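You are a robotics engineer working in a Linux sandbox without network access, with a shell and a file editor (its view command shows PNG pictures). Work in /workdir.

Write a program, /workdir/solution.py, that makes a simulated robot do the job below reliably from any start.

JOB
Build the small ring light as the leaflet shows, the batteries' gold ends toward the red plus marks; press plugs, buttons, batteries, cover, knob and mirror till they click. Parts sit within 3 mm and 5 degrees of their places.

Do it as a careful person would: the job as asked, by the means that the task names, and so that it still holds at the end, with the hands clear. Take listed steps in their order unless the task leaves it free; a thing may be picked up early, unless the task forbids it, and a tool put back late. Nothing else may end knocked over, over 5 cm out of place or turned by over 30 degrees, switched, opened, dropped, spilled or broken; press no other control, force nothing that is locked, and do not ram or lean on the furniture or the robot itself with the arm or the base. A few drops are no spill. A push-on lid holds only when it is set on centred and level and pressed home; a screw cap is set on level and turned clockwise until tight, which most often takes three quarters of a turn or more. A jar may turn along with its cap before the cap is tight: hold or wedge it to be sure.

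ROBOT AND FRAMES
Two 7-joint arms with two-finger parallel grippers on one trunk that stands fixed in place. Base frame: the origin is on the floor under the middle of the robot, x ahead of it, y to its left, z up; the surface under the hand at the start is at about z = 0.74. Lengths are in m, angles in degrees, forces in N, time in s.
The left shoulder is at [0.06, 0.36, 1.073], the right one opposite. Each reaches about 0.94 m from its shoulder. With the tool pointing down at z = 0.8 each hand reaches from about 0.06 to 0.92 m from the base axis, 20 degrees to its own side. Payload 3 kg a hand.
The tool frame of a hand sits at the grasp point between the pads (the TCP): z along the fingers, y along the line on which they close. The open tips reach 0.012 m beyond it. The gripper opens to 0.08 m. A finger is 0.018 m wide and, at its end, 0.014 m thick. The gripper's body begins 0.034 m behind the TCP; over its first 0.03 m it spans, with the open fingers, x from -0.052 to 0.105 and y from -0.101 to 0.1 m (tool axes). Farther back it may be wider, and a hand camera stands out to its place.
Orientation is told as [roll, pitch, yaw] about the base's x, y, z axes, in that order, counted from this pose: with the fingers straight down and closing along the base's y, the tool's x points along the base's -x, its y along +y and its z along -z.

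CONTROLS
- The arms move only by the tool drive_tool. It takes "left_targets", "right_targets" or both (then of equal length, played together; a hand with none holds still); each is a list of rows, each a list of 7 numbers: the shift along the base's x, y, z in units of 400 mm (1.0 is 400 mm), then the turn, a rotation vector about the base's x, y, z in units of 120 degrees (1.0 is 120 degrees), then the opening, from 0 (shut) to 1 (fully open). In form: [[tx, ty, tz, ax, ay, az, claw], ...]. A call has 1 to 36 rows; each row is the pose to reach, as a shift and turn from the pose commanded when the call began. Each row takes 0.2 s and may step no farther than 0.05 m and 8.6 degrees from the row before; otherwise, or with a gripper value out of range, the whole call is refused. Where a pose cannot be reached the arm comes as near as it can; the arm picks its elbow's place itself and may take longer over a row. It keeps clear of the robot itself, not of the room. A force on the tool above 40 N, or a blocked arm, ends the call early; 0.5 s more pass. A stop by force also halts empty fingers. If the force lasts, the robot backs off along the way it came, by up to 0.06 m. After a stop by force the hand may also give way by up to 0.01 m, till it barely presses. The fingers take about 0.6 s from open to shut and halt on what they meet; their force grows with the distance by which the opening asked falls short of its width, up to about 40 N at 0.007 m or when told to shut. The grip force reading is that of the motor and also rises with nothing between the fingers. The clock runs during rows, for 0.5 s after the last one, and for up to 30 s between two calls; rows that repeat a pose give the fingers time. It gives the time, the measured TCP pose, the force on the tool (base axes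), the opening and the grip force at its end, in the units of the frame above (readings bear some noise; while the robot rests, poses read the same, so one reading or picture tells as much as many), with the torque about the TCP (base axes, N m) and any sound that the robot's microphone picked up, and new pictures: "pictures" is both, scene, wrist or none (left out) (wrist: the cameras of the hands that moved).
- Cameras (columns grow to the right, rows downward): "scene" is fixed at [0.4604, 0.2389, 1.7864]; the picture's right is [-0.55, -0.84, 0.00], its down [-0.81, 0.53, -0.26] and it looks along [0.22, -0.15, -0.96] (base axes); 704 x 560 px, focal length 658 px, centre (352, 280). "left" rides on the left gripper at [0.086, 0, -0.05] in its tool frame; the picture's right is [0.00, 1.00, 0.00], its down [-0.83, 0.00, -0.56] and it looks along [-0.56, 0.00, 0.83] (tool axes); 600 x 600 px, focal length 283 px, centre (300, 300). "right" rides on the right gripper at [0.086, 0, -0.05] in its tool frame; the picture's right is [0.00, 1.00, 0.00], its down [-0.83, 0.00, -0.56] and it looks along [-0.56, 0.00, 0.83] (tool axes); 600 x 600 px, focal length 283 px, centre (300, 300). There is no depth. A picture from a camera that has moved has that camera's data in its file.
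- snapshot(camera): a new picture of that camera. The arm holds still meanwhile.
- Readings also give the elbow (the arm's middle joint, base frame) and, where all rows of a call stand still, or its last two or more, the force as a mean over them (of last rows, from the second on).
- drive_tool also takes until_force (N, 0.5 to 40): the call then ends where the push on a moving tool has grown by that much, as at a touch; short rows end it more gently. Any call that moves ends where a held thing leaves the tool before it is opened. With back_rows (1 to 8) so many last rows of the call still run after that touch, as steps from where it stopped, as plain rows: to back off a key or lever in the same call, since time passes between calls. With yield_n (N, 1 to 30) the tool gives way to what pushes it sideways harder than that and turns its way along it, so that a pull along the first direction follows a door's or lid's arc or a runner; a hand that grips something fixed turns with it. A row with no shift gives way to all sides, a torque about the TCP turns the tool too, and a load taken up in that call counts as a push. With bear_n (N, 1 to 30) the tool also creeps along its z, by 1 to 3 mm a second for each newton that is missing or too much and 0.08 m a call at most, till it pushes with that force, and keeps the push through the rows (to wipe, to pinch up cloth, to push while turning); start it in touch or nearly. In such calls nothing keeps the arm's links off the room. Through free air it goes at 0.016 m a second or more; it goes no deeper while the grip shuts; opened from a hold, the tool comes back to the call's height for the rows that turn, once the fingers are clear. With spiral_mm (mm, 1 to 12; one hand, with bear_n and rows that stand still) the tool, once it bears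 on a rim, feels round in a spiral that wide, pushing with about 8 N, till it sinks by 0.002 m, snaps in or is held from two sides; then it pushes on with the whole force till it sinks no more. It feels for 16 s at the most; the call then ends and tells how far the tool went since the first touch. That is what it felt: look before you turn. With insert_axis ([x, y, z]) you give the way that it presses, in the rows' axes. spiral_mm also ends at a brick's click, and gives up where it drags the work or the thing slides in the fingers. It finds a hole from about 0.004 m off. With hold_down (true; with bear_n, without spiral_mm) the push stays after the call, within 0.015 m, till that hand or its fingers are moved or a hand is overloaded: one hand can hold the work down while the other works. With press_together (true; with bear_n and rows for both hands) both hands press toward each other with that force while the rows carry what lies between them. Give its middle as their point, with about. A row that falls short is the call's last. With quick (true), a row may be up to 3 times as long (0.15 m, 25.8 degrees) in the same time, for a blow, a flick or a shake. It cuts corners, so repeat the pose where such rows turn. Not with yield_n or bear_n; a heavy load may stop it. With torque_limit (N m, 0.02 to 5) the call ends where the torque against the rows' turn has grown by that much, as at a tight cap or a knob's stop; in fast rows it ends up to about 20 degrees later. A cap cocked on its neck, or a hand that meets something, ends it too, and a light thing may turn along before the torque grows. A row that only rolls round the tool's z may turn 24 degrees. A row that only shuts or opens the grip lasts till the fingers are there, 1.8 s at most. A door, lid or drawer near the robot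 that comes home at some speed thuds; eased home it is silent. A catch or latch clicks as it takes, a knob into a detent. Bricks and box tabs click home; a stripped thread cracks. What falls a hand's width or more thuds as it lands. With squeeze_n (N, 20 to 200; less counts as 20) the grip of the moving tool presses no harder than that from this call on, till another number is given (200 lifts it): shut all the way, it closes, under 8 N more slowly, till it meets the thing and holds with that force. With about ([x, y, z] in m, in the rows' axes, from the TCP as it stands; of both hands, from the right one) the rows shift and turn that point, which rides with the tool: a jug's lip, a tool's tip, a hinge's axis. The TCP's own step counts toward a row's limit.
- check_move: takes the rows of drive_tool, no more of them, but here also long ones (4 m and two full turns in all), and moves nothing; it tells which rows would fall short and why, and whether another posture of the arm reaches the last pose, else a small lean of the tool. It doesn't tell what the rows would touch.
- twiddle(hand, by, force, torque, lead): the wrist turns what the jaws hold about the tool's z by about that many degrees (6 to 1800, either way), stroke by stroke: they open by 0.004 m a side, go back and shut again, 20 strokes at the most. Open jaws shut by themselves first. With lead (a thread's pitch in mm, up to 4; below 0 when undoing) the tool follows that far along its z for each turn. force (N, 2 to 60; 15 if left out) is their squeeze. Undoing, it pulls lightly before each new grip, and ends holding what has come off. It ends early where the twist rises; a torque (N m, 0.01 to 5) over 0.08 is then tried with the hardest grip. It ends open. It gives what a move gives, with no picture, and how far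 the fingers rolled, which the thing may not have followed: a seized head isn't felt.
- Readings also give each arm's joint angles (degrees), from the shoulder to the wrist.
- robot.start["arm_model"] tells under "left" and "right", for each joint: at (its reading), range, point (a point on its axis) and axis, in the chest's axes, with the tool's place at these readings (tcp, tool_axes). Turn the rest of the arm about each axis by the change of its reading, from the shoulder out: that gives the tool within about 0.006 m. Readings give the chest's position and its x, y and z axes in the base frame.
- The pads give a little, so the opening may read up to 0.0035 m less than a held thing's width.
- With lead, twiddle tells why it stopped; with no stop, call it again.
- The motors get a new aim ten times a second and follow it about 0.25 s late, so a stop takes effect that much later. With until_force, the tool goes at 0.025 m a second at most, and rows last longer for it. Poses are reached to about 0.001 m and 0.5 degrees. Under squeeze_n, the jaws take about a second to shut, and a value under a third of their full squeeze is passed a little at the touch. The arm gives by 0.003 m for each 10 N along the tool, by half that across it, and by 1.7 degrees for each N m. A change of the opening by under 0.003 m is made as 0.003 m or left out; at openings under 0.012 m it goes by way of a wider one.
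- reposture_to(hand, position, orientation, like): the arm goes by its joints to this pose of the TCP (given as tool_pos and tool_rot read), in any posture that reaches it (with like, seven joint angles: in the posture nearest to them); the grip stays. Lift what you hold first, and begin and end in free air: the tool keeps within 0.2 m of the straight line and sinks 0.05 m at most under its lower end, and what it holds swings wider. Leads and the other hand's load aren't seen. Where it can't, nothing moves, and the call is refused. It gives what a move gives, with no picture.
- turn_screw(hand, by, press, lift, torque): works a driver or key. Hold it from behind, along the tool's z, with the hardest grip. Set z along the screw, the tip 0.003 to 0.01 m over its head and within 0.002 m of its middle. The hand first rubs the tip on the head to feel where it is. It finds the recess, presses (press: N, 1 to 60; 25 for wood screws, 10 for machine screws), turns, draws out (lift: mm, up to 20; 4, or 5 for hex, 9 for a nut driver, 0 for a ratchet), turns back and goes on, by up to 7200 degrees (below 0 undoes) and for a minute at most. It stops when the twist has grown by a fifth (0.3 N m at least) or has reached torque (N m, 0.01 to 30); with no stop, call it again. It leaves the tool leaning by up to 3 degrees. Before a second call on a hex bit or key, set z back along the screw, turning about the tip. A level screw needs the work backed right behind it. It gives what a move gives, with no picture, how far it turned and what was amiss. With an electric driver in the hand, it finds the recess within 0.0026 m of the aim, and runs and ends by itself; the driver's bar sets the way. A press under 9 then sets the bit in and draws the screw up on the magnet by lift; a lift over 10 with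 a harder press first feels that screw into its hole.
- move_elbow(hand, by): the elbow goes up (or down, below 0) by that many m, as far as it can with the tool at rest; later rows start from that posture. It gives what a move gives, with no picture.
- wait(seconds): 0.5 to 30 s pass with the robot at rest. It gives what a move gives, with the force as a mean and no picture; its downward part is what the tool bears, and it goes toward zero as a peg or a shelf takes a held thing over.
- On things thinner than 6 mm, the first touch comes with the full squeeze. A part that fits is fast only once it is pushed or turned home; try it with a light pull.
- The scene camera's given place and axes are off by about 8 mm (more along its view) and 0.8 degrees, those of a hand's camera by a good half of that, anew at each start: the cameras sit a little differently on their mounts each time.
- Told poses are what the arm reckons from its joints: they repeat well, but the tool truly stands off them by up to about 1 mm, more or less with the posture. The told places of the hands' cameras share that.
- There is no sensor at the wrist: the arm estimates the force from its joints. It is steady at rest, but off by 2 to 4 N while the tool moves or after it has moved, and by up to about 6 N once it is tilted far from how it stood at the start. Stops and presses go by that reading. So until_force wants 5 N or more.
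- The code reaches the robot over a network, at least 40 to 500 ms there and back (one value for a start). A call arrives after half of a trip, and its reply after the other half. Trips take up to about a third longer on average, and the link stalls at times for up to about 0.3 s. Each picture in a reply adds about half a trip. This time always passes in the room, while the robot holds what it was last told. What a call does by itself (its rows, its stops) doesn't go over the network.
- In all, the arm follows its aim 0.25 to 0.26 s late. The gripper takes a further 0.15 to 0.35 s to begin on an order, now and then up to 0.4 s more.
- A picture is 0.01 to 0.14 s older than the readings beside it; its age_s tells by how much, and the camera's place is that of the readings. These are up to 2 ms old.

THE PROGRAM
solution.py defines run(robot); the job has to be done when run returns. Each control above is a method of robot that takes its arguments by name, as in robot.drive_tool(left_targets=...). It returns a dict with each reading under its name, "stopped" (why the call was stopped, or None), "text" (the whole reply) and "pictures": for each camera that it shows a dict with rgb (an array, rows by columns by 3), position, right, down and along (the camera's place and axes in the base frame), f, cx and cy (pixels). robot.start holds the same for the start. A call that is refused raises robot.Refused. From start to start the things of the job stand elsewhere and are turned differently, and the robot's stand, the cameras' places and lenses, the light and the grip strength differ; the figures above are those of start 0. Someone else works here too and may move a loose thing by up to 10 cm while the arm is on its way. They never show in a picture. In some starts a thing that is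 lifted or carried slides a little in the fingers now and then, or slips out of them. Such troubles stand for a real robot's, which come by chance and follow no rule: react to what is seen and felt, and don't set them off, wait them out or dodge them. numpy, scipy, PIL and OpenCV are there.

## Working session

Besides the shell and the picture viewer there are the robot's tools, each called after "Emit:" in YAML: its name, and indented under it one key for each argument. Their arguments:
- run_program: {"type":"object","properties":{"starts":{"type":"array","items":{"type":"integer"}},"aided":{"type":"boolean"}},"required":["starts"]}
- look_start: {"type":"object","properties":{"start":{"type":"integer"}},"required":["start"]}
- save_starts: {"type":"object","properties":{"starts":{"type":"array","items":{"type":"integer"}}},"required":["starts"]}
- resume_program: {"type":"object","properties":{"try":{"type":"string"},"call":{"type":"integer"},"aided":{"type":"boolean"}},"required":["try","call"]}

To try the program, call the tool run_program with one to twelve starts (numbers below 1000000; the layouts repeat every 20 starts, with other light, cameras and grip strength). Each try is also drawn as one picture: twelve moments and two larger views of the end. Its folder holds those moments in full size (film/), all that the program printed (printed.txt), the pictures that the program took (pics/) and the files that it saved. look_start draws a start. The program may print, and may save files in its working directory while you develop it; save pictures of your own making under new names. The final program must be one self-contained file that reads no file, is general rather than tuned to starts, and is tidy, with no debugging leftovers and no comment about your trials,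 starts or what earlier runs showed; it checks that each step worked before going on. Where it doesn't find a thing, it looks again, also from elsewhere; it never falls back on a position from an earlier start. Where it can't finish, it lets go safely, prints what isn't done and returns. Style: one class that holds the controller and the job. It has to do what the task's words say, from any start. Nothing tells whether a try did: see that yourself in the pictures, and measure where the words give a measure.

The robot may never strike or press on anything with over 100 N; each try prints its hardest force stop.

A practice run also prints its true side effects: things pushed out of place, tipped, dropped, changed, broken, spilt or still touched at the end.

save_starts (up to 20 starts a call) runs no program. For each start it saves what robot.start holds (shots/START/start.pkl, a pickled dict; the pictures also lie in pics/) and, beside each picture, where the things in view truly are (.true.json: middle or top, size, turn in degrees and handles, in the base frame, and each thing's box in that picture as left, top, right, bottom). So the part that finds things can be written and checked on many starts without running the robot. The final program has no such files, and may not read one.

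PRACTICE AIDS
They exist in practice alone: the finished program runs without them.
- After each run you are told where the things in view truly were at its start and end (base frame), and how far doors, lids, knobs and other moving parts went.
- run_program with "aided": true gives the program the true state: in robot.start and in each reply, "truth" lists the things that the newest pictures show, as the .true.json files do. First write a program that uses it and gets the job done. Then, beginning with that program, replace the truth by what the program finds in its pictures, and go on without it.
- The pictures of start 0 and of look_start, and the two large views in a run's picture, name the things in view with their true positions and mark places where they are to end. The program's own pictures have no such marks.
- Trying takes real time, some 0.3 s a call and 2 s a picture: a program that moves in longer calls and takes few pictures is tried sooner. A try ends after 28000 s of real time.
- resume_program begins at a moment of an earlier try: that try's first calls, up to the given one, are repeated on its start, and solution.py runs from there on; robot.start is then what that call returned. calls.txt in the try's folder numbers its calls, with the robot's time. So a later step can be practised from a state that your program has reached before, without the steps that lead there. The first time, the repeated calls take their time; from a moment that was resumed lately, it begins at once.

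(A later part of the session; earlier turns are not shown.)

Emit:
run_program:
  starts: [300,301,302,303,304,305,306,307,308,309,310,311]

```text
start 300: the program ran to its end; ended at 866 s after 608 calls; force stops 0; side effects: none; picture: runs/038_start300/film.png
truly, at the start (base frame, m): ring light housing middle [0.738, 0.167, 0.753], turned -96.0 degrees; curved lamp board middle [0.786, 0.476, 0.757], turned -95.0 degrees; curved diffuser middle [0.771, -0.206, 0.75], turned -87.0 degrees; curved lamp board middle [0.728, 0.481, 0.757], turned -95.0 degrees; curved diffuser middle [0.713, -0.209, 0.75], turned -87.0 degrees; curved lamp board middle [0.671, 0.486, 0.757], turned -95.0 degrees; curved diffuser middle [0.655, -0.212, 0.75], turned -87.0 degrees; link plug middle [0.776, 0.346, 0.748], turned -95.0 degrees; lock button middle [0.766, -0.076, 0.749], turned -87.0 degrees; link plug middle [0.724, 0.351, 0.748], turned -95.0 degrees; lock button middle [0.711, -0.079, 0.749], turned -87.0 degrees; link plug middle [0.672, 0.356, 0.748], turned -95.0 degrees; lock button middle [0.656, -0.082, 0.749], turned -87.0 degrees; blue battery middle [0.598, 0.526, 0.755], turned -95.0 degrees; blue battery middle [0.59, 0.442, 0.755], turned -95.0 degrees; battery cover middle [0.59, -0.249, 0.749], turned -87.0 degrees
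truly, at the end (base frame, m): ring light housing middle [0.668, 0.148, 0.753], turned -98.0 degrees; curved diffuser middle [0.736, 0.091, 0.754], turned -158.0 degrees; curved diffuser middle [0.661, 0.149, 0.754], turned 82.0 degrees; curved diffuser middle [0.748, 0.184, 0.754], turned -38.0 degrees; link plug middle [0.69, 0.203, 0.752], turned -163.0 degrees; lock button middle [0.674, 0.089, 0.766], turned -80.0 degrees; link plug middle [0.674, 0.089, 0.752], turned -43.0 degrees; lock button middle [0.69, 0.203, 0.766], turned -65.0 degrees; link plug middle [0.78, 0.132, 0.752], turned -104.0 degrees; lock button middle [0.78, 0.132, 0.766], turned -65.0 degrees; blue battery middle [0.594, 0.158, 0.757], turned -97.0 degrees; battery cover middle [0.603, 0.157, 0.764], turned -98.0 degrees; dimmer knob middle [0.56, 0.163, 0.757], turned -104.0 degrees; small round mirror middle [0.714, 0.141, 0.757], turned -51.0 degrees; left ring light part tray middle [0.689, 0.442, 0.746], turned -95.0 degrees; right ring light part tray middle [0.676, -0.169, 0.746], turned -87.0 degrees
T: the pictures of the housing do not agree
The ring light is built.

start 301: the program ran to its end; ended at 811 s after 530 calls; force stops 0; side effects: none; picture: runs/038_start301/film.png
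truly, at the start (base frame, m): ring light housing middle [0.608, 0.068, 0.753], turned 101.0 degrees; curved lamp board middle [0.655, 0.392, 0.757], turned -93.0 degrees; curved diffuser middle [0.694, -0.246, 0.75], turned -77.0 degrees; curved lamp board middle [0.597, 0.395, 0.757], turned -93.0 degrees; curved diffuser middle [0.638, -0.259, 0.75], turned -77.0 degrees; curved lamp board middle [0.539, 0.398, 0.757], turned -93.0 degrees; curved diffuser middle [0.581, -0.271, 0.75], turned -77.0 degrees; link plug middle [0.651, 0.262, 0.748], turned -93.0 degrees; lock button middle [0.668, -0.119, 0.749], turned -77.0 degrees; link plug middle [0.599, 0.265, 0.748], turned -93.0 degrees; lock button middle [0.614, -0.131, 0.749], turned -77.0 degrees; link plug middle [0.547, 0.267, 0.748], turned -93.0 degrees; lock button middle [0.561, -0.143, 0.749], turned -77.0 degrees; blue battery middle [0.465, 0.434, 0.755], turned -93.0 degrees; blue battery middle [0.461, 0.349, 0.755], turned -93.0 degrees; battery cover middle [0.523, -0.318, 0.749], turned -77.0 degrees
truly, at the end (base frame, m): ring light housing middle [0.597, 0.068, 0.753], turned 102.0 degrees; curved lamp board middle [0.515, 0.098, 0.75], turned 42.0 degrees; curved diffuser middle [0.604, 0.069, 0.754], turned -78.0 degrees; curved lamp board middle [0.535, 0.006, 0.75], turned 162.0 degrees; curved diffuser middle [0.536, 0.006, 0.754], turned 162.0 degrees; curved lamp board middle [0.606, 0.069, 0.75], turned -77.0 degrees; curved diffuser middle [0.516, 0.098, 0.754], turned 42.0 degrees; lock button middle [0.572, 0.121, 0.766], turned -50.0 degrees; lock button middle [0.488, 0.044, 0.766], turned -65.0 degrees; link plug middle [0.596, 0.009, 0.753], turned -119.0 degrees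; lock button middle [0.596, 0.009, 0.766], turned -65.0 degrees; blue battery middle [0.67, 0.083, 0.757], turned 102.0 degrees; blue battery middle [0.653, 0.08, 0.757], turned 102.0 degrees; battery cover middle [0.662, 0.082, 0.764], turned -78.0 degrees; dimmer knob middle [0.705, 0.091, 0.757], turned -66.0 degrees; small round mirror middle [0.552, 0.058, 0.757], turned -50.0 degrees
The ring light is built.

start 302: the program ran to its end; ended at 797 s after 539 calls; force stops 0; side effects: none; picture: runs/038_start302/film.png
truly, at the start (base frame, m): ring light housing middle [0.668, 0.068, 0.753], turned -96.0 degrees; curved lamp board middle [0.722, 0.378, 0.757], turned -92.0 degrees; curved diffuser middle [0.725, -0.277, 0.75], turned -97.0 degrees; curved lamp board middle [0.664, 0.38, 0.757], turned -92.0 degrees; curved diffuser middle [0.668, -0.27, 0.75], turned -97.0 degrees; curved lamp board middle [0.607, 0.383, 0.757], turned -92.0 degrees; curved diffuser middle [0.61, -0.264, 0.75], turned -97.0 degrees; link plug middle [0.719, 0.248, 0.748], turned -92.0 degrees; lock button middle [0.743, -0.149, 0.749], turned -97.0 degrees; link plug middle [0.667, 0.25, 0.748], turned -92.0 degrees; lock button middle [0.688, -0.142, 0.749], turned -97.0 degrees; link plug middle [0.615, 0.252, 0.748], turned -92.0 degrees; lock button middle [0.634, -0.135, 0.749], turned -97.0 degrees; blue battery middle [0.532, 0.419, 0.755], turned -92.0 degrees; blue battery middle [0.528, 0.334, 0.755], turned -92.0 degrees; battery cover middle [0.54, -0.288, 0.749], turned -97.0 degrees
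truly, at the end (base frame, m): ring light housing middle [0.605, 0.038, 0.753], turned -96.0 degrees; curved diffuser middle [0.683, 0.077, 0.754], turned -36.0 degrees; curved lamp board middle [0.683, 0.077, 0.75], turned -36.0 degrees; curved diffuser middle [0.598, 0.039, 0.754], turned 84.0 degrees; curved diffuser middle [0.674, -0.016, 0.754], turned -156.0 degrees; link plug middle [0.613, -0.02, 0.753], turned -21.0 degrees; lock button middle [0.624, 0.093, 0.766], turned -88.0 degrees; link plug middle [0.624, 0.093, 0.752], turned -142.0 degrees; lock button middle [0.613, -0.02, 0.766], turned -87.0 degrees; link plug middle [0.717, 0.027, 0.753], turned -76.0 degrees; lock button middle [0.717, 0.027, 0.766], turned -88.0 degrees; blue battery middle [0.531, 0.045, 0.757], turned -96.0 degrees; battery cover middle [0.54, 0.044, 0.764], turned -96.0 degrees; dimmer knob middle [0.496, 0.049, 0.757], turned -82.0 degrees; small round mirror middle [0.652, 0.033, 0.757], turned -87.0 degrees; left ring light part tray middle [0.629, 0.34, 0.746], turned -92.0 degrees
The ring light is built.

start 303: the program ran to its end; ended at 861 s after 563 calls; force stops 0; side effects: none; picture: runs/038_start303/film.png
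truly, at the start (base frame, m): ring light housing middle [0.711, 0.003, 0.753], turned -73.0 degrees; curved lamp board middle [0.78, 0.372, 0.757], turned -84.0 degrees; curved diffuser middle [0.755, -0.345, 0.75], turned -95.0 degrees; curved lamp board middle [0.722, 0.366, 0.757], turned -84.0 degrees; curved diffuser middle [0.698, -0.34, 0.75], turned -95.0 degrees; curved lamp board middle [0.664, 0.359, 0.757], turned -84.0 degrees; curved diffuser middle [0.64, -0.335, 0.75], turned -95.0 degrees; link plug middle [0.796, 0.243, 0.748], turned -84.0 degrees; lock button middle [0.768, -0.216, 0.749], turned -95.0 degrees; link plug middle [0.744, 0.237, 0.748], turned -84.0 degrees; lock button middle [0.714, -0.211, 0.749], turned -95.0 degrees; link plug middle [0.693, 0.231, 0.748], turned -84.0 degrees; lock button middle [0.659, -0.207, 0.749], turned -95.0 degrees; blue battery middle [0.585, 0.383, 0.755], turned -84.0 degrees; blue battery middle [0.595, 0.299, 0.755], turned -84.0 degrees; battery cover middle [0.57, -0.363, 0.749], turned -95.0 degrees
truly, at the end (base frame, m): ring light housing middle [0.624, -0.025, 0.753], turned -49.0 degrees; curved diffuser middle [0.649, 0.059, 0.754], turned 11.0 degrees; curved diffuser middle [0.619, -0.03, 0.754], turned 131.0 degrees; curved diffuser middle [0.71, -0.011, 0.754], turned -109.0 degrees; lock button middle [0.709, 0.049, 0.766], turned -69.0 degrees; lock button middle [0.672, -0.059, 0.766], turned -99.0 degrees; link plug middle [0.709, 0.049, 0.753], turned -27.0 degrees; lock button middle [0.596, 0.027, 0.766], turned -68.0 degrees; blue battery middle [0.568, -0.074, 0.757], turned -48.0 degrees; battery cover middle [0.575, -0.068, 0.764], turned -49.0 degrees; dimmer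 knob middle [0.542, -0.097, 0.757], turned -27.0 degrees; small round mirror middle [0.659, 0.006, 0.757], turned -69.0 degrees; right ring light part tray middle [0.666, -0.296, 0.746], turned -95.0 degrees; left ring light part tray middle [0.692, 0.32, 0.746], turned -83.0 degrees
The ring light is built.

start 304: the program ran to its end; ended at 964 s after 566 calls; force stops 0; side effects: none; picture: runs/038_start304/film.png
truly, at the start (base frame, m): ring light housing middle [0.652, 0.096, 0.753], turned 82.0 degrees; curved lamp board middle [0.716, 0.451, 0.757], turned -79.0 degrees; curved diffuser middle [0.748, -0.232, 0.75], turned -85.0 degrees; curved lamp board middle [0.66, 0.44, 0.757], turned -79.0 degrees; curved diffuser middle [0.69, -0.237, 0.75], turned -85.0 degrees; curved lamp board middle [0.603, 0.428, 0.757], turned -79.0 degrees; curved diffuser middle [0.633, -0.243, 0.75], turned -85.0 degrees; link plug middle [0.744, 0.324, 0.748], turned -79.0 degrees; lock button middle [0.738, -0.102, 0.749], turned -85.0 degrees; link plug middle [0.693, 0.314, 0.748], turned -79.0 degrees; lock button middle [0.683, -0.107, 0.749], turned -85.0 degrees; link plug middle [0.642, 0.304, 0.748], turned -79.0 degrees; lock button middle [0.628, -0.112, 0.749], turned -85.0 degrees; blue battery middle [0.522, 0.446, 0.755], turned -79.0 degrees; blue battery middle [0.538, 0.362, 0.755], turned -79.0 degrees; battery cover middle [0.569, -0.282, 0.749], turned -85.0 degrees
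truly, at the end (base frame, m): ring light housing middle [0.647, 0.1, 0.753], turned 82.0 degrees; curved diffuser middle [0.581, 0.156, 0.754], turned 21.0 degrees; curved lamp board middle [0.567, 0.065, 0.75], turned 141.0 degrees; curved diffuser middle [0.654, 0.099, 0.754], turned -99.0 degrees; curved lamp board middle [0.581, 0.156, 0.75], turned 21.0 degrees; curved diffuser middle [0.568, 0.064, 0.754], turned 142.0 degrees; link plug middle [0.625, 0.045, 0.752], turned -146.0 degrees; link plug middle [0.642, 0.158, 0.753], turned -22.0 degrees; lock button middle [0.625, 0.045, 0.766], turned -78.0 degrees; lock button middle [0.642, 0.158, 0.766], turned -48.0 degrees; blue battery middle [0.721, 0.089, 0.757], turned 81.0 degrees; blue battery middle [0.703, 0.091, 0.757], turned 80.0 degrees; battery cover middle [0.712, 0.09, 0.764], turned -98.0 degrees; dimmer knob middle [0.755, 0.084, 0.757], turned -72.0 degrees; small round mirror middle [0.601, 0.107, 0.757], turned -48.0 degrees; left ring light part tray middle [0.634, 0.392, 0.746], turned -79.0 degrees
T: the plug was not where it had been
The ring light is built.

start 305: the program ran to its end; ended at 716 s after 518 calls; force stops 0; side effects: none; picture: runs/038_start305/film.png
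truly, at the start (base frame, m): ring light housing middle [0.534, 0.06, 0.753], turned -85.0 degrees; curved lamp board middle [0.604, 0.36, 0.757], turned -88.0 degrees; curved diffuser middle [0.609, -0.343, 0.75], turned -96.0 degrees; curved lamp board middle [0.546, 0.358, 0.757], turned -88.0 degrees; curved diffuser middle [0.551, -0.336, 0.75], turned -96.0 degrees; curved lamp board middle [0.488, 0.356, 0.757], turned -88.0 degrees; curved diffuser middle [0.494, -0.33, 0.75], turned -96.0 degrees; link plug middle [0.611, 0.23, 0.748], turned -88.0 degrees; lock button middle [0.625, -0.214, 0.749], turned -96.0 degrees; link plug middle [0.559, 0.228, 0.748], turned -88.0 degrees; lock button middle [0.57, -0.208, 0.749], turned -96.0 degrees; link plug middle [0.507, 0.227, 0.748], turned -88.0 degrees; lock button middle [0.515, -0.202, 0.749], turned -96.0 degrees; blue battery middle [0.411, 0.386, 0.755], turned -88.0 degrees; blue battery middle [0.414, 0.301, 0.755], turned -88.0 degrees; battery cover middle [0.423, -0.356, 0.749], turned -96.0 degrees
truly, at the end (base frame, m): ring light housing middle [0.527, 0.058, 0.753], turned -86.0 degrees; curved diffuser middle [0.52, 0.058, 0.754], turned 94.0 degrees; curved diffuser middle [0.597, 0.109, 0.754], turned -26.0 degrees; curved diffuser middle [0.604, 0.016, 0.754], turned -146.0 degrees; link plug middle [0.545, 0.002, 0.752], turned 174.0 degrees; lock button middle [0.639, 0.066, 0.766], turned -107.0 degrees; link plug middle [0.639, 0.066, 0.752], turned -43.0 degrees; lock button middle [0.545, 0.002, 0.766], turned -77.0 degrees; link plug middle [0.536, 0.116, 0.753], turned -126.0 degrees; lock button middle [0.536, 0.116, 0.766], turned -77.0 degrees; blue battery middle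 [0.453, 0.052, 0.757], turned -85.0 degrees; battery cover middle [0.462, 0.053, 0.764], turned -85.0 degrees; dimmer knob middle [0.418, 0.05, 0.757], turned -68.0 degrees; small round mirror middle [0.574, 0.061, 0.757], turned -77.0 degrees; left ring light part tray middle [0.513, 0.315, 0.746], turned -88.0 degrees; right ring light part tray middle [0.521, -0.291, 0.746], turned -96.0 degrees
The ring light is built.

start 306: the program ran to its end; ended at 872 s after 614 calls; force stops 0; side effects: none; picture: runs/038_start306/film.png
truly, at the start (base frame, m): ring light housing middle [0.732, 0.197, 0.753], turned -98.0 degrees; curved lamp board middle [0.796, 0.504, 0.757], turned -104.0 degrees; curved diffuser middle [0.787, -0.108, 0.75], turned -90.0 degrees; curved lamp board middle [0.74, 0.518, 0.757], turned -104.0 degrees; curved diffuser middle [0.729, -0.108, 0.75], turned -90.0 degrees; curved lamp board middle [0.684, 0.532, 0.757], turned -104.0 degrees; curved diffuser middle [0.671, -0.107, 0.75], turned -90.0 degrees; link plug middle [0.765, 0.377, 0.748], turned -104.0 degrees; lock button middle [0.789, 0.022, 0.749], turned -90.0 degrees; link plug middle [0.715, 0.39, 0.748], turned -104.0 degrees; lock button middle [0.734, 0.022, 0.749], turned -90.0 degrees; link plug middle [0.665, 0.403, 0.748], turned -104.0 degrees; lock button middle [0.679, 0.023, 0.749], turned -90.0 degrees; blue battery middle [0.618, 0.583, 0.755], turned -104.0 degrees; blue battery middle [0.597, 0.501, 0.755], turned -104.0 degrees; battery cover middle [0.603, -0.14, 0.749], turned -90.0 degrees
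truly, at the end (base frame, m): ring light housing middle [0.697, 0.198, 0.753], turned -97.0 degrees; curved diffuser middle [0.69, 0.199, 0.754], turned 83.0 degrees; curved diffuser middle [0.763, 0.143, 0.754], turned -157.0 degrees; curved diffuser middle [0.776, 0.235, 0.754], turned -37.0 degrees; link plug middle [0.808, 0.184, 0.753], turned -117.0 degrees; lock button middle [0.703, 0.14, 0.766], turned -67.0 degrees; link plug middle [0.718, 0.253, 0.752], turned -173.0 degrees; lock button middle [0.808, 0.184, 0.766], turned -67.0 degrees; link plug middle [0.703, 0.14, 0.752], turned -54.0 degrees; lock button middle [0.718, 0.253, 0.766], turned -67.0 degrees; blue battery middle [0.641, 0.206, 0.757], turned -98.0 degrees; blue battery middle [0.623, 0.208, 0.757], turned -97.0 degrees; battery cover middle [0.632, 0.207, 0.764], turned -97.0 degrees; dimmer knob middle [0.588, 0.212, 0.757], turned -112.0 degrees; small round mirror middle [0.743, 0.192, 0.757], turned -68.0 degrees; left ring light part tray middle [0.695, 0.486, 0.746], turned -104.0 degrees
The ring light is built.

start 307: the program ran to its end; ended at 998 s after 606 calls; force stops 0; side effects: none; picture: runs/038_start307/film.png
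truly, at the start (base frame, m): ring light housing middle [0.758, -0.039, 0.753], turned 97.0 degrees; curved lamp board middle [0.846, 0.295, 0.757], turned -106.0 degrees; curved diffuser middle [0.836, -0.387, 0.75], turned -95.0 degrees; curved lamp board middle [0.79, 0.311, 0.757], turned -106.0 degrees; curved diffuser middle [0.778, -0.382, 0.75], turned -95.0 degrees; curved lamp board middle [0.734, 0.327, 0.757], turned -106.0 degrees; curved diffuser middle [0.72, -0.378, 0.75], turned -95.0 degrees; link plug middle [0.812, 0.169, 0.748], turned -106.0 degrees; lock button middle [0.848, -0.258, 0.749], turned -95.0 degrees; link plug middle [0.762, 0.184, 0.748], turned -106.0 degrees; lock button middle [0.794, -0.253, 0.749], turned -95.0 degrees; link plug middle [0.712, 0.198, 0.748], turned -106.0 degrees; lock button middle [0.739, -0.249, 0.749], turned -95.0 degrees; blue battery middle [0.67, 0.38, 0.755], turned -106.0 degrees; blue battery middle [0.647, 0.298, 0.755], turned -106.0 degrees; battery cover middle [0.651, -0.405, 0.749], turned -95.0 degrees
truly, at the end (base frame, m): ring light housing middle [0.677, 0.008, 0.753], turned 121.0 degrees; curved diffuser middle [0.59, 0.01, 0.754], turned 62.0 degrees; curved diffuser middle [0.639, -0.069, 0.754], turned -178.0 degrees; curved diffuser middle [0.683, 0.013, 0.754], turned -58.0 degrees; lock button middle [0.636, 0.05, 0.766], turned -64.0 degrees; link plug middle [0.581, -0.05, 0.752], turned -60.0 degrees; lock button middle [0.695, -0.048, 0.766], turned -78.0 degrees; lock button middle [0.581, -0.05, 0.766], turned -78.0 degrees; blue battery middle [0.741, 0.047, 0.757], turned 120.0 degrees; blue battery middle [0.725, 0.038, 0.757], turned 121.0 degrees; battery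 cover middle [0.733, 0.042, 0.764], turned -59.0 degrees; dimmer knob middle [0.771, 0.065, 0.757], turned -60.0 degrees; small round mirror middle [0.637, -0.016, 0.757], turned -64.0 degrees; right ring light part tray middle [0.747, -0.338, 0.746], turned -95.0 degrees; left ring light part tray middle [0.746, 0.28, 0.746], turned -106.0 degrees
The ring light is built.

start 308: the program ran to its end; ended at 711 s after 519 calls; force stops 0; side effects: none; picture: runs/038_start308/film.png
truly, at the start (base frame, m): ring light housing middle [0.548, 0.043, 0.753], turned -94.0 degrees; curved lamp board middle [0.605, 0.358, 0.757], turned -88.0 degrees; curved diffuser middle [0.621, -0.281, 0.75], turned -96.0 degrees; curved lamp board middle [0.547, 0.356, 0.757], turned -88.0 degrees; curved diffuser middle [0.563, -0.275, 0.75], turned -96.0 degrees; curved lamp board middle [0.489, 0.354, 0.757], turned -88.0 degrees; curved diffuser middle [0.506, -0.269, 0.75], turned -96.0 degrees; link plug middle [0.611, 0.228, 0.748], turned -88.0 degrees; lock button middle [0.636, -0.152, 0.749], turned -96.0 degrees; link plug middle [0.559, 0.226, 0.748], turned -88.0 degrees; lock button middle [0.581, -0.146, 0.749], turned -96.0 degrees; link plug middle [0.507, 0.224, 0.748], turned -88.0 degrees; lock button middle [0.527, -0.141, 0.749], turned -96.0 degrees; blue battery middle [0.411, 0.384, 0.755], turned -88.0 degrees; blue battery middle [0.414, 0.299, 0.755], turned -88.0 degrees; battery cover middle [0.435, -0.295, 0.749], turned -96.0 degrees
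truly, at the end (base frame, m): ring light housing middle [0.545, 0.043, 0.753], turned -93.0 degrees; curved diffuser middle [0.621, 0.085, 0.754], turned -33.0 degrees; curved diffuser middle [0.537, 0.044, 0.754], turned 87.0 degrees; curved diffuser middle [0.614, -0.009, 0.754], turned -154.0 degrees; link plug middle [0.657, 0.036, 0.752], turned -74.0 degrees; lock button middle [0.657, 0.036, 0.766], turned -84.0 degrees; link plug middle [0.561, 0.099, 0.753], turned -128.0 degrees; lock button middle [0.561, 0.099, 0.766], turned -55.0 degrees; link plug middle [0.555, -0.015, 0.752], turned 167.0 degrees; lock button middle [0.555, -0.015, 0.766], turned -100.0 degrees; blue battery middle [0.47, 0.047, 0.757], turned -93.0 degrees; battery cover middle [0.479, 0.047, 0.764], turned -93.0 degrees; dimmer knob middle [0.435, 0.049, 0.757], turned -77.0 degrees; small round mirror middle [0.591, 0.04, 0.757], turned -99.0 degrees; left ring light part tray middle [0.513, 0.313, 0.746], turned -88.0 degrees; right ring light part tray middle [0.533, -0.23, 0.746], turned -96.0 degrees
The ring light is built.

start 309: the program ran to its end; ended at 950 s after 630 calls; force stops 0; side effects: none; picture: runs/038_start309/film.png
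truly, at the start (base frame, m): ring light housing middle [0.697, 0.166, 0.753], turned -91.0 degrees; curved lamp board middle [0.761, 0.477, 0.757], turned -93.0 degrees; curved diffuser middle [0.791, -0.207, 0.75], turned -75.0 degrees; curved lamp board middle [0.703, 0.48, 0.757], turned -93.0 degrees; curved diffuser middle [0.735, -0.222, 0.75], turned -75.0 degrees; curved lamp board middle [0.645, 0.484, 0.757], turned -93.0 degrees; curved diffuser middle [0.679, -0.238, 0.75], turned -75.0 degrees; link plug middle [0.755, 0.347, 0.748], turned -93.0 degrees; lock button middle [0.758, -0.081, 0.749], turned -75.0 degrees; link plug middle [0.703, 0.35, 0.748], turned -93.0 degrees; lock button middle [0.705, -0.096, 0.749], turned -75.0 degrees; link plug middle [0.651, 0.353, 0.748], turned -93.0 degrees; lock button middle [0.652, -0.11, 0.749], turned -75.0 degrees; blue battery middle [0.571, 0.521, 0.755], turned -93.0 degrees; blue battery middle [0.566, 0.437, 0.755], turned -93.0 degrees; battery cover middle [0.623, -0.287, 0.749], turned -75.0 degrees
truly, at the end (base frame, m): ring light housing middle [0.689, 0.167, 0.753], turned -91.0 degrees; curved diffuser middle [0.762, 0.119, 0.754], turned -151.0 degrees; curved diffuser middle [0.764, 0.212, 0.754], turned -31.0 degrees; curved diffuser middle [0.681, 0.168, 0.754], turned 89.0 degrees; link plug middle [0.702, 0.109, 0.752], turned -34.0 degrees; lock button middle [0.802, 0.165, 0.766], turned -31.0 degrees; link plug middle [0.703, 0.224, 0.752], turned -155.0 degrees; lock button middle [0.702, 0.109, 0.766], turned -75.0 degrees; link plug middle [0.802, 0.165, 0.752], turned -94.0 degrees; lock button middle [0.703, 0.224, 0.766], turned -30.0 degrees; blue battery middle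 [0.614, 0.168, 0.757], turned -91.0 degrees; battery cover middle [0.624, 0.168, 0.764], turned -91.0 degrees; dimmer knob middle [0.58, 0.169, 0.757], turned -94.0 degrees; small round mirror middle [0.736, 0.166, 0.757], turned -60.0 degrees; left ring light part tray middle [0.665, 0.44, 0.746], turned -94.0 degrees; right ring light part tray middle [0.69, -0.191, 0.746], turned -75.0 degrees
The ring light is built.

start 310: the program ran to its end; ended at 835 s after 530 calls; force stops 0; side effects: none; picture: runs/038_start310/film.png
truly, at the start (base frame, m): ring light housing middle [0.593, -0.042, 0.753], turned 86.0 degrees; curved lamp board middle [0.621, 0.34, 0.757], turned -93.0 degrees; curved diffuser middle [0.641, -0.349, 0.75], turned -78.0 degrees; curved lamp board middle [0.564, 0.343, 0.757], turned -93.0 degrees; curved diffuser middle [0.585, -0.361, 0.75], turned -78.0 degrees; curved lamp board middle [0.506, 0.347, 0.757], turned -93.0 degrees; curved diffuser middle [0.528, -0.373, 0.75], turned -78.0 degrees; link plug middle [0.616, 0.21, 0.748], turned -93.0 degrees; lock button middle [0.616, -0.221, 0.749], turned -78.0 degrees; link plug middle [0.564, 0.213, 0.748], turned -93.0 degrees; lock button middle [0.562, -0.233, 0.749], turned -78.0 degrees; link plug middle [0.512, 0.216, 0.748], turned -93.0 degrees; lock button middle [0.508, -0.244, 0.749], turned -78.0 degrees; blue battery middle [0.432, 0.384, 0.755], turned -93.0 degrees; blue battery middle [0.427, 0.299, 0.755], turned -93.0 degrees; battery cover middle [0.469, -0.42, 0.749], turned -78.0 degrees
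truly, at the end (base frame, m): ring light housing middle [0.589, -0.04, 0.753], turned 86.0 degrees; curved lamp board middle [0.519, 0.011, 0.75], turned 27.0 degrees; curved diffuser middle [0.513, -0.083, 0.754], turned 146.0 degrees; curved diffuser middle [0.597, -0.041, 0.754], turned -94.0 degrees; curved diffuser middle [0.519, 0.011, 0.754], turned 27.0 degrees; link plug middle [0.579, 0.018, 0.752], turned -18.0 degrees; lock button middle [0.579, 0.018, 0.766], turned -73.0 degrees; lock button middle [0.572, -0.097, 0.766], turned -67.0 degrees; link plug middle [0.572, -0.097, 0.753], turned -135.0 degrees; lock button middle [0.477, -0.033, 0.766], turned -67.0 degrees; blue battery middle [0.645, -0.044, 0.757], turned 86.0 degrees; blue battery middle [0.664, -0.045, 0.757], turned 86.0 degrees; battery cover middle [0.654, -0.045, 0.764], turned -94.0 degrees; dimmer knob middle [0.698, -0.047, 0.757], turned -81.0 degrees; small round mirror middle [0.543, -0.037, 0.757], turned -67.0 degrees; left ring light part tray middle [0.526, 0.304, 0.746], turned -93.0 degrees
The ring light is built.

start 311: the program ran to its end; ended at 732 s after 550 calls; force stops 0; side effects: none; picture: runs/038_start311/film.png
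truly, at the start (base frame, m): ring light housing middle [0.525, -0.019, 0.753], turned -79.0 degrees; curved lamp board middle [0.628, 0.291, 0.757], turned -94.0 degrees; curved diffuser middle [0.637, -0.348, 0.75], turned -93.0 degrees; curved lamp board middle [0.57, 0.295, 0.757], turned -94.0 degrees; curved diffuser middle [0.579, -0.345, 0.75], turned -93.0 degrees; curved lamp board middle [0.512, 0.299, 0.757], turned -94.0 degrees; curved diffuser middle [0.521, -0.342, 0.75], turned -93.0 degrees; link plug middle [0.62, 0.161, 0.748], turned -94.0 degrees; lock button middle [0.645, -0.218, 0.749], turned -93.0 degrees; link plug middle [0.568, 0.165, 0.748], turned -94.0 degrees; lock button middle [0.59, -0.216, 0.749], turned -93.0 degrees; link plug middle [0.516, 0.168, 0.748], turned -94.0 degrees; lock button middle [0.535, -0.213, 0.749], turned -93.0 degrees; blue battery middle [0.438, 0.337, 0.755], turned -94.0 degrees; blue battery middle [0.432, 0.252, 0.755], turned -94.0 degrees; battery cover middle [0.452, -0.372, 0.749], turned -93.0 degrees
truly, at the end (base frame, m): ring light housing middle [0.521, -0.02, 0.753], turned -79.0 degrees; curved diffuser middle [0.584, 0.04, 0.754], turned -18.0 degrees; curved diffuser middle [0.514, -0.021, 0.754], turned 101.0 degrees; curved diffuser middle [0.602, -0.051, 0.754], turned -139.0 degrees; link plug middle [0.545, -0.073, 0.752], turned -171.0 degrees; lock button middle [0.523, 0.039, 0.766], turned -67.0 degrees; link plug middle [0.523, 0.039, 0.752], turned -127.0 degrees; lock button middle [0.631, 0.002, 0.766], turned -67.0 degrees; link plug middle [0.631, 0.002, 0.752], turned -54.0 degrees; lock button middle [0.545, -0.073, 0.766], turned -66.0 degrees; blue battery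 middle [0.448, -0.034, 0.757], turned -78.0 degrees; battery cover middle [0.457, -0.033, 0.764], turned -79.0 degrees; dimmer knob middle [0.413, -0.041, 0.757], turned -52.0 degrees; small round mirror middle [0.566, -0.011, 0.757], turned -61.0 degrees; right ring light part tray middle [0.546, -0.301, 0.746], turned -93.0 degrees; left ring light part tray middle [0.532, 0.255, 0.746], turned -94.0 degrees
T: the plug was not where it had been
The ring light is built.
```

```bash
cd /workdir && ls && cat build.sh && wc -l src/*.py && grep -n "mount\|find housing\|TROUBLE\|do not agree" runs/038_start300/log.txt | head -30
```

```text
__pycache__
build.sh
dev
lg.sh
log.txt
old
pics
runs
shots
sm.py
solution.py
src
start0
tmp
#!/bin/bash
cd /workdir
if [ "$1" = final ]; then cat src/p*.py > solution.py; elif [ -n "$1" ]; then cat src/p*.py dev/tail.py dev/$1.py > solution.py; else cat src/p*.py dev/tail.py > solution.py; fi
python3 -m py_compile solution.py && wc -l solution.py
  131 src/p1_shapes.py
  370 src/p2_see.py
  155 src/p3_find.py
  293 src/p4_move.py
  355 src/p5_job.py
 1304 total
3:    find housing [784.8 164.0 740.1 y-6.0 s0.0] 1.89
6:    find housing [779.0 156.7 738.1 y-6.0 s0.0] 1.45
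13:    find housing [721.5 139.5 739.9 y-7.9 s0.0] 1.85
14:  mount right [721.5 139.5 740.0 y-7.9 s0.0] [721.6 140.0 740.3 y-8.2 s0.0] 0.08
15:TROUBLE the pictures of the housing do not agree advance>survey>calibrate
18:    find housing [720.4 142.5 740.8 y-8.2 s0.0] 1.84
21:    find housing [718.0 137.5 736.8 y-8.0 s0.0] 1.52
28:    find housing [721.5 139.4 740.5 y-7.9 s0.0] 1.80
29:  mount right [721.5 139.4 740.0 y-7.9 s0.0] [721.3 139.9 740.3 y-8.1 s0.0] 0.88
37:    find housing [719.6 140.0 740.5 y-8.1 s0.0] 1.83
38:  mount left [719.6 140.0 740.0 y-8.1 s0.0] [721.2 140.6 740.2 y-7.9 s0.0] 0.83
```

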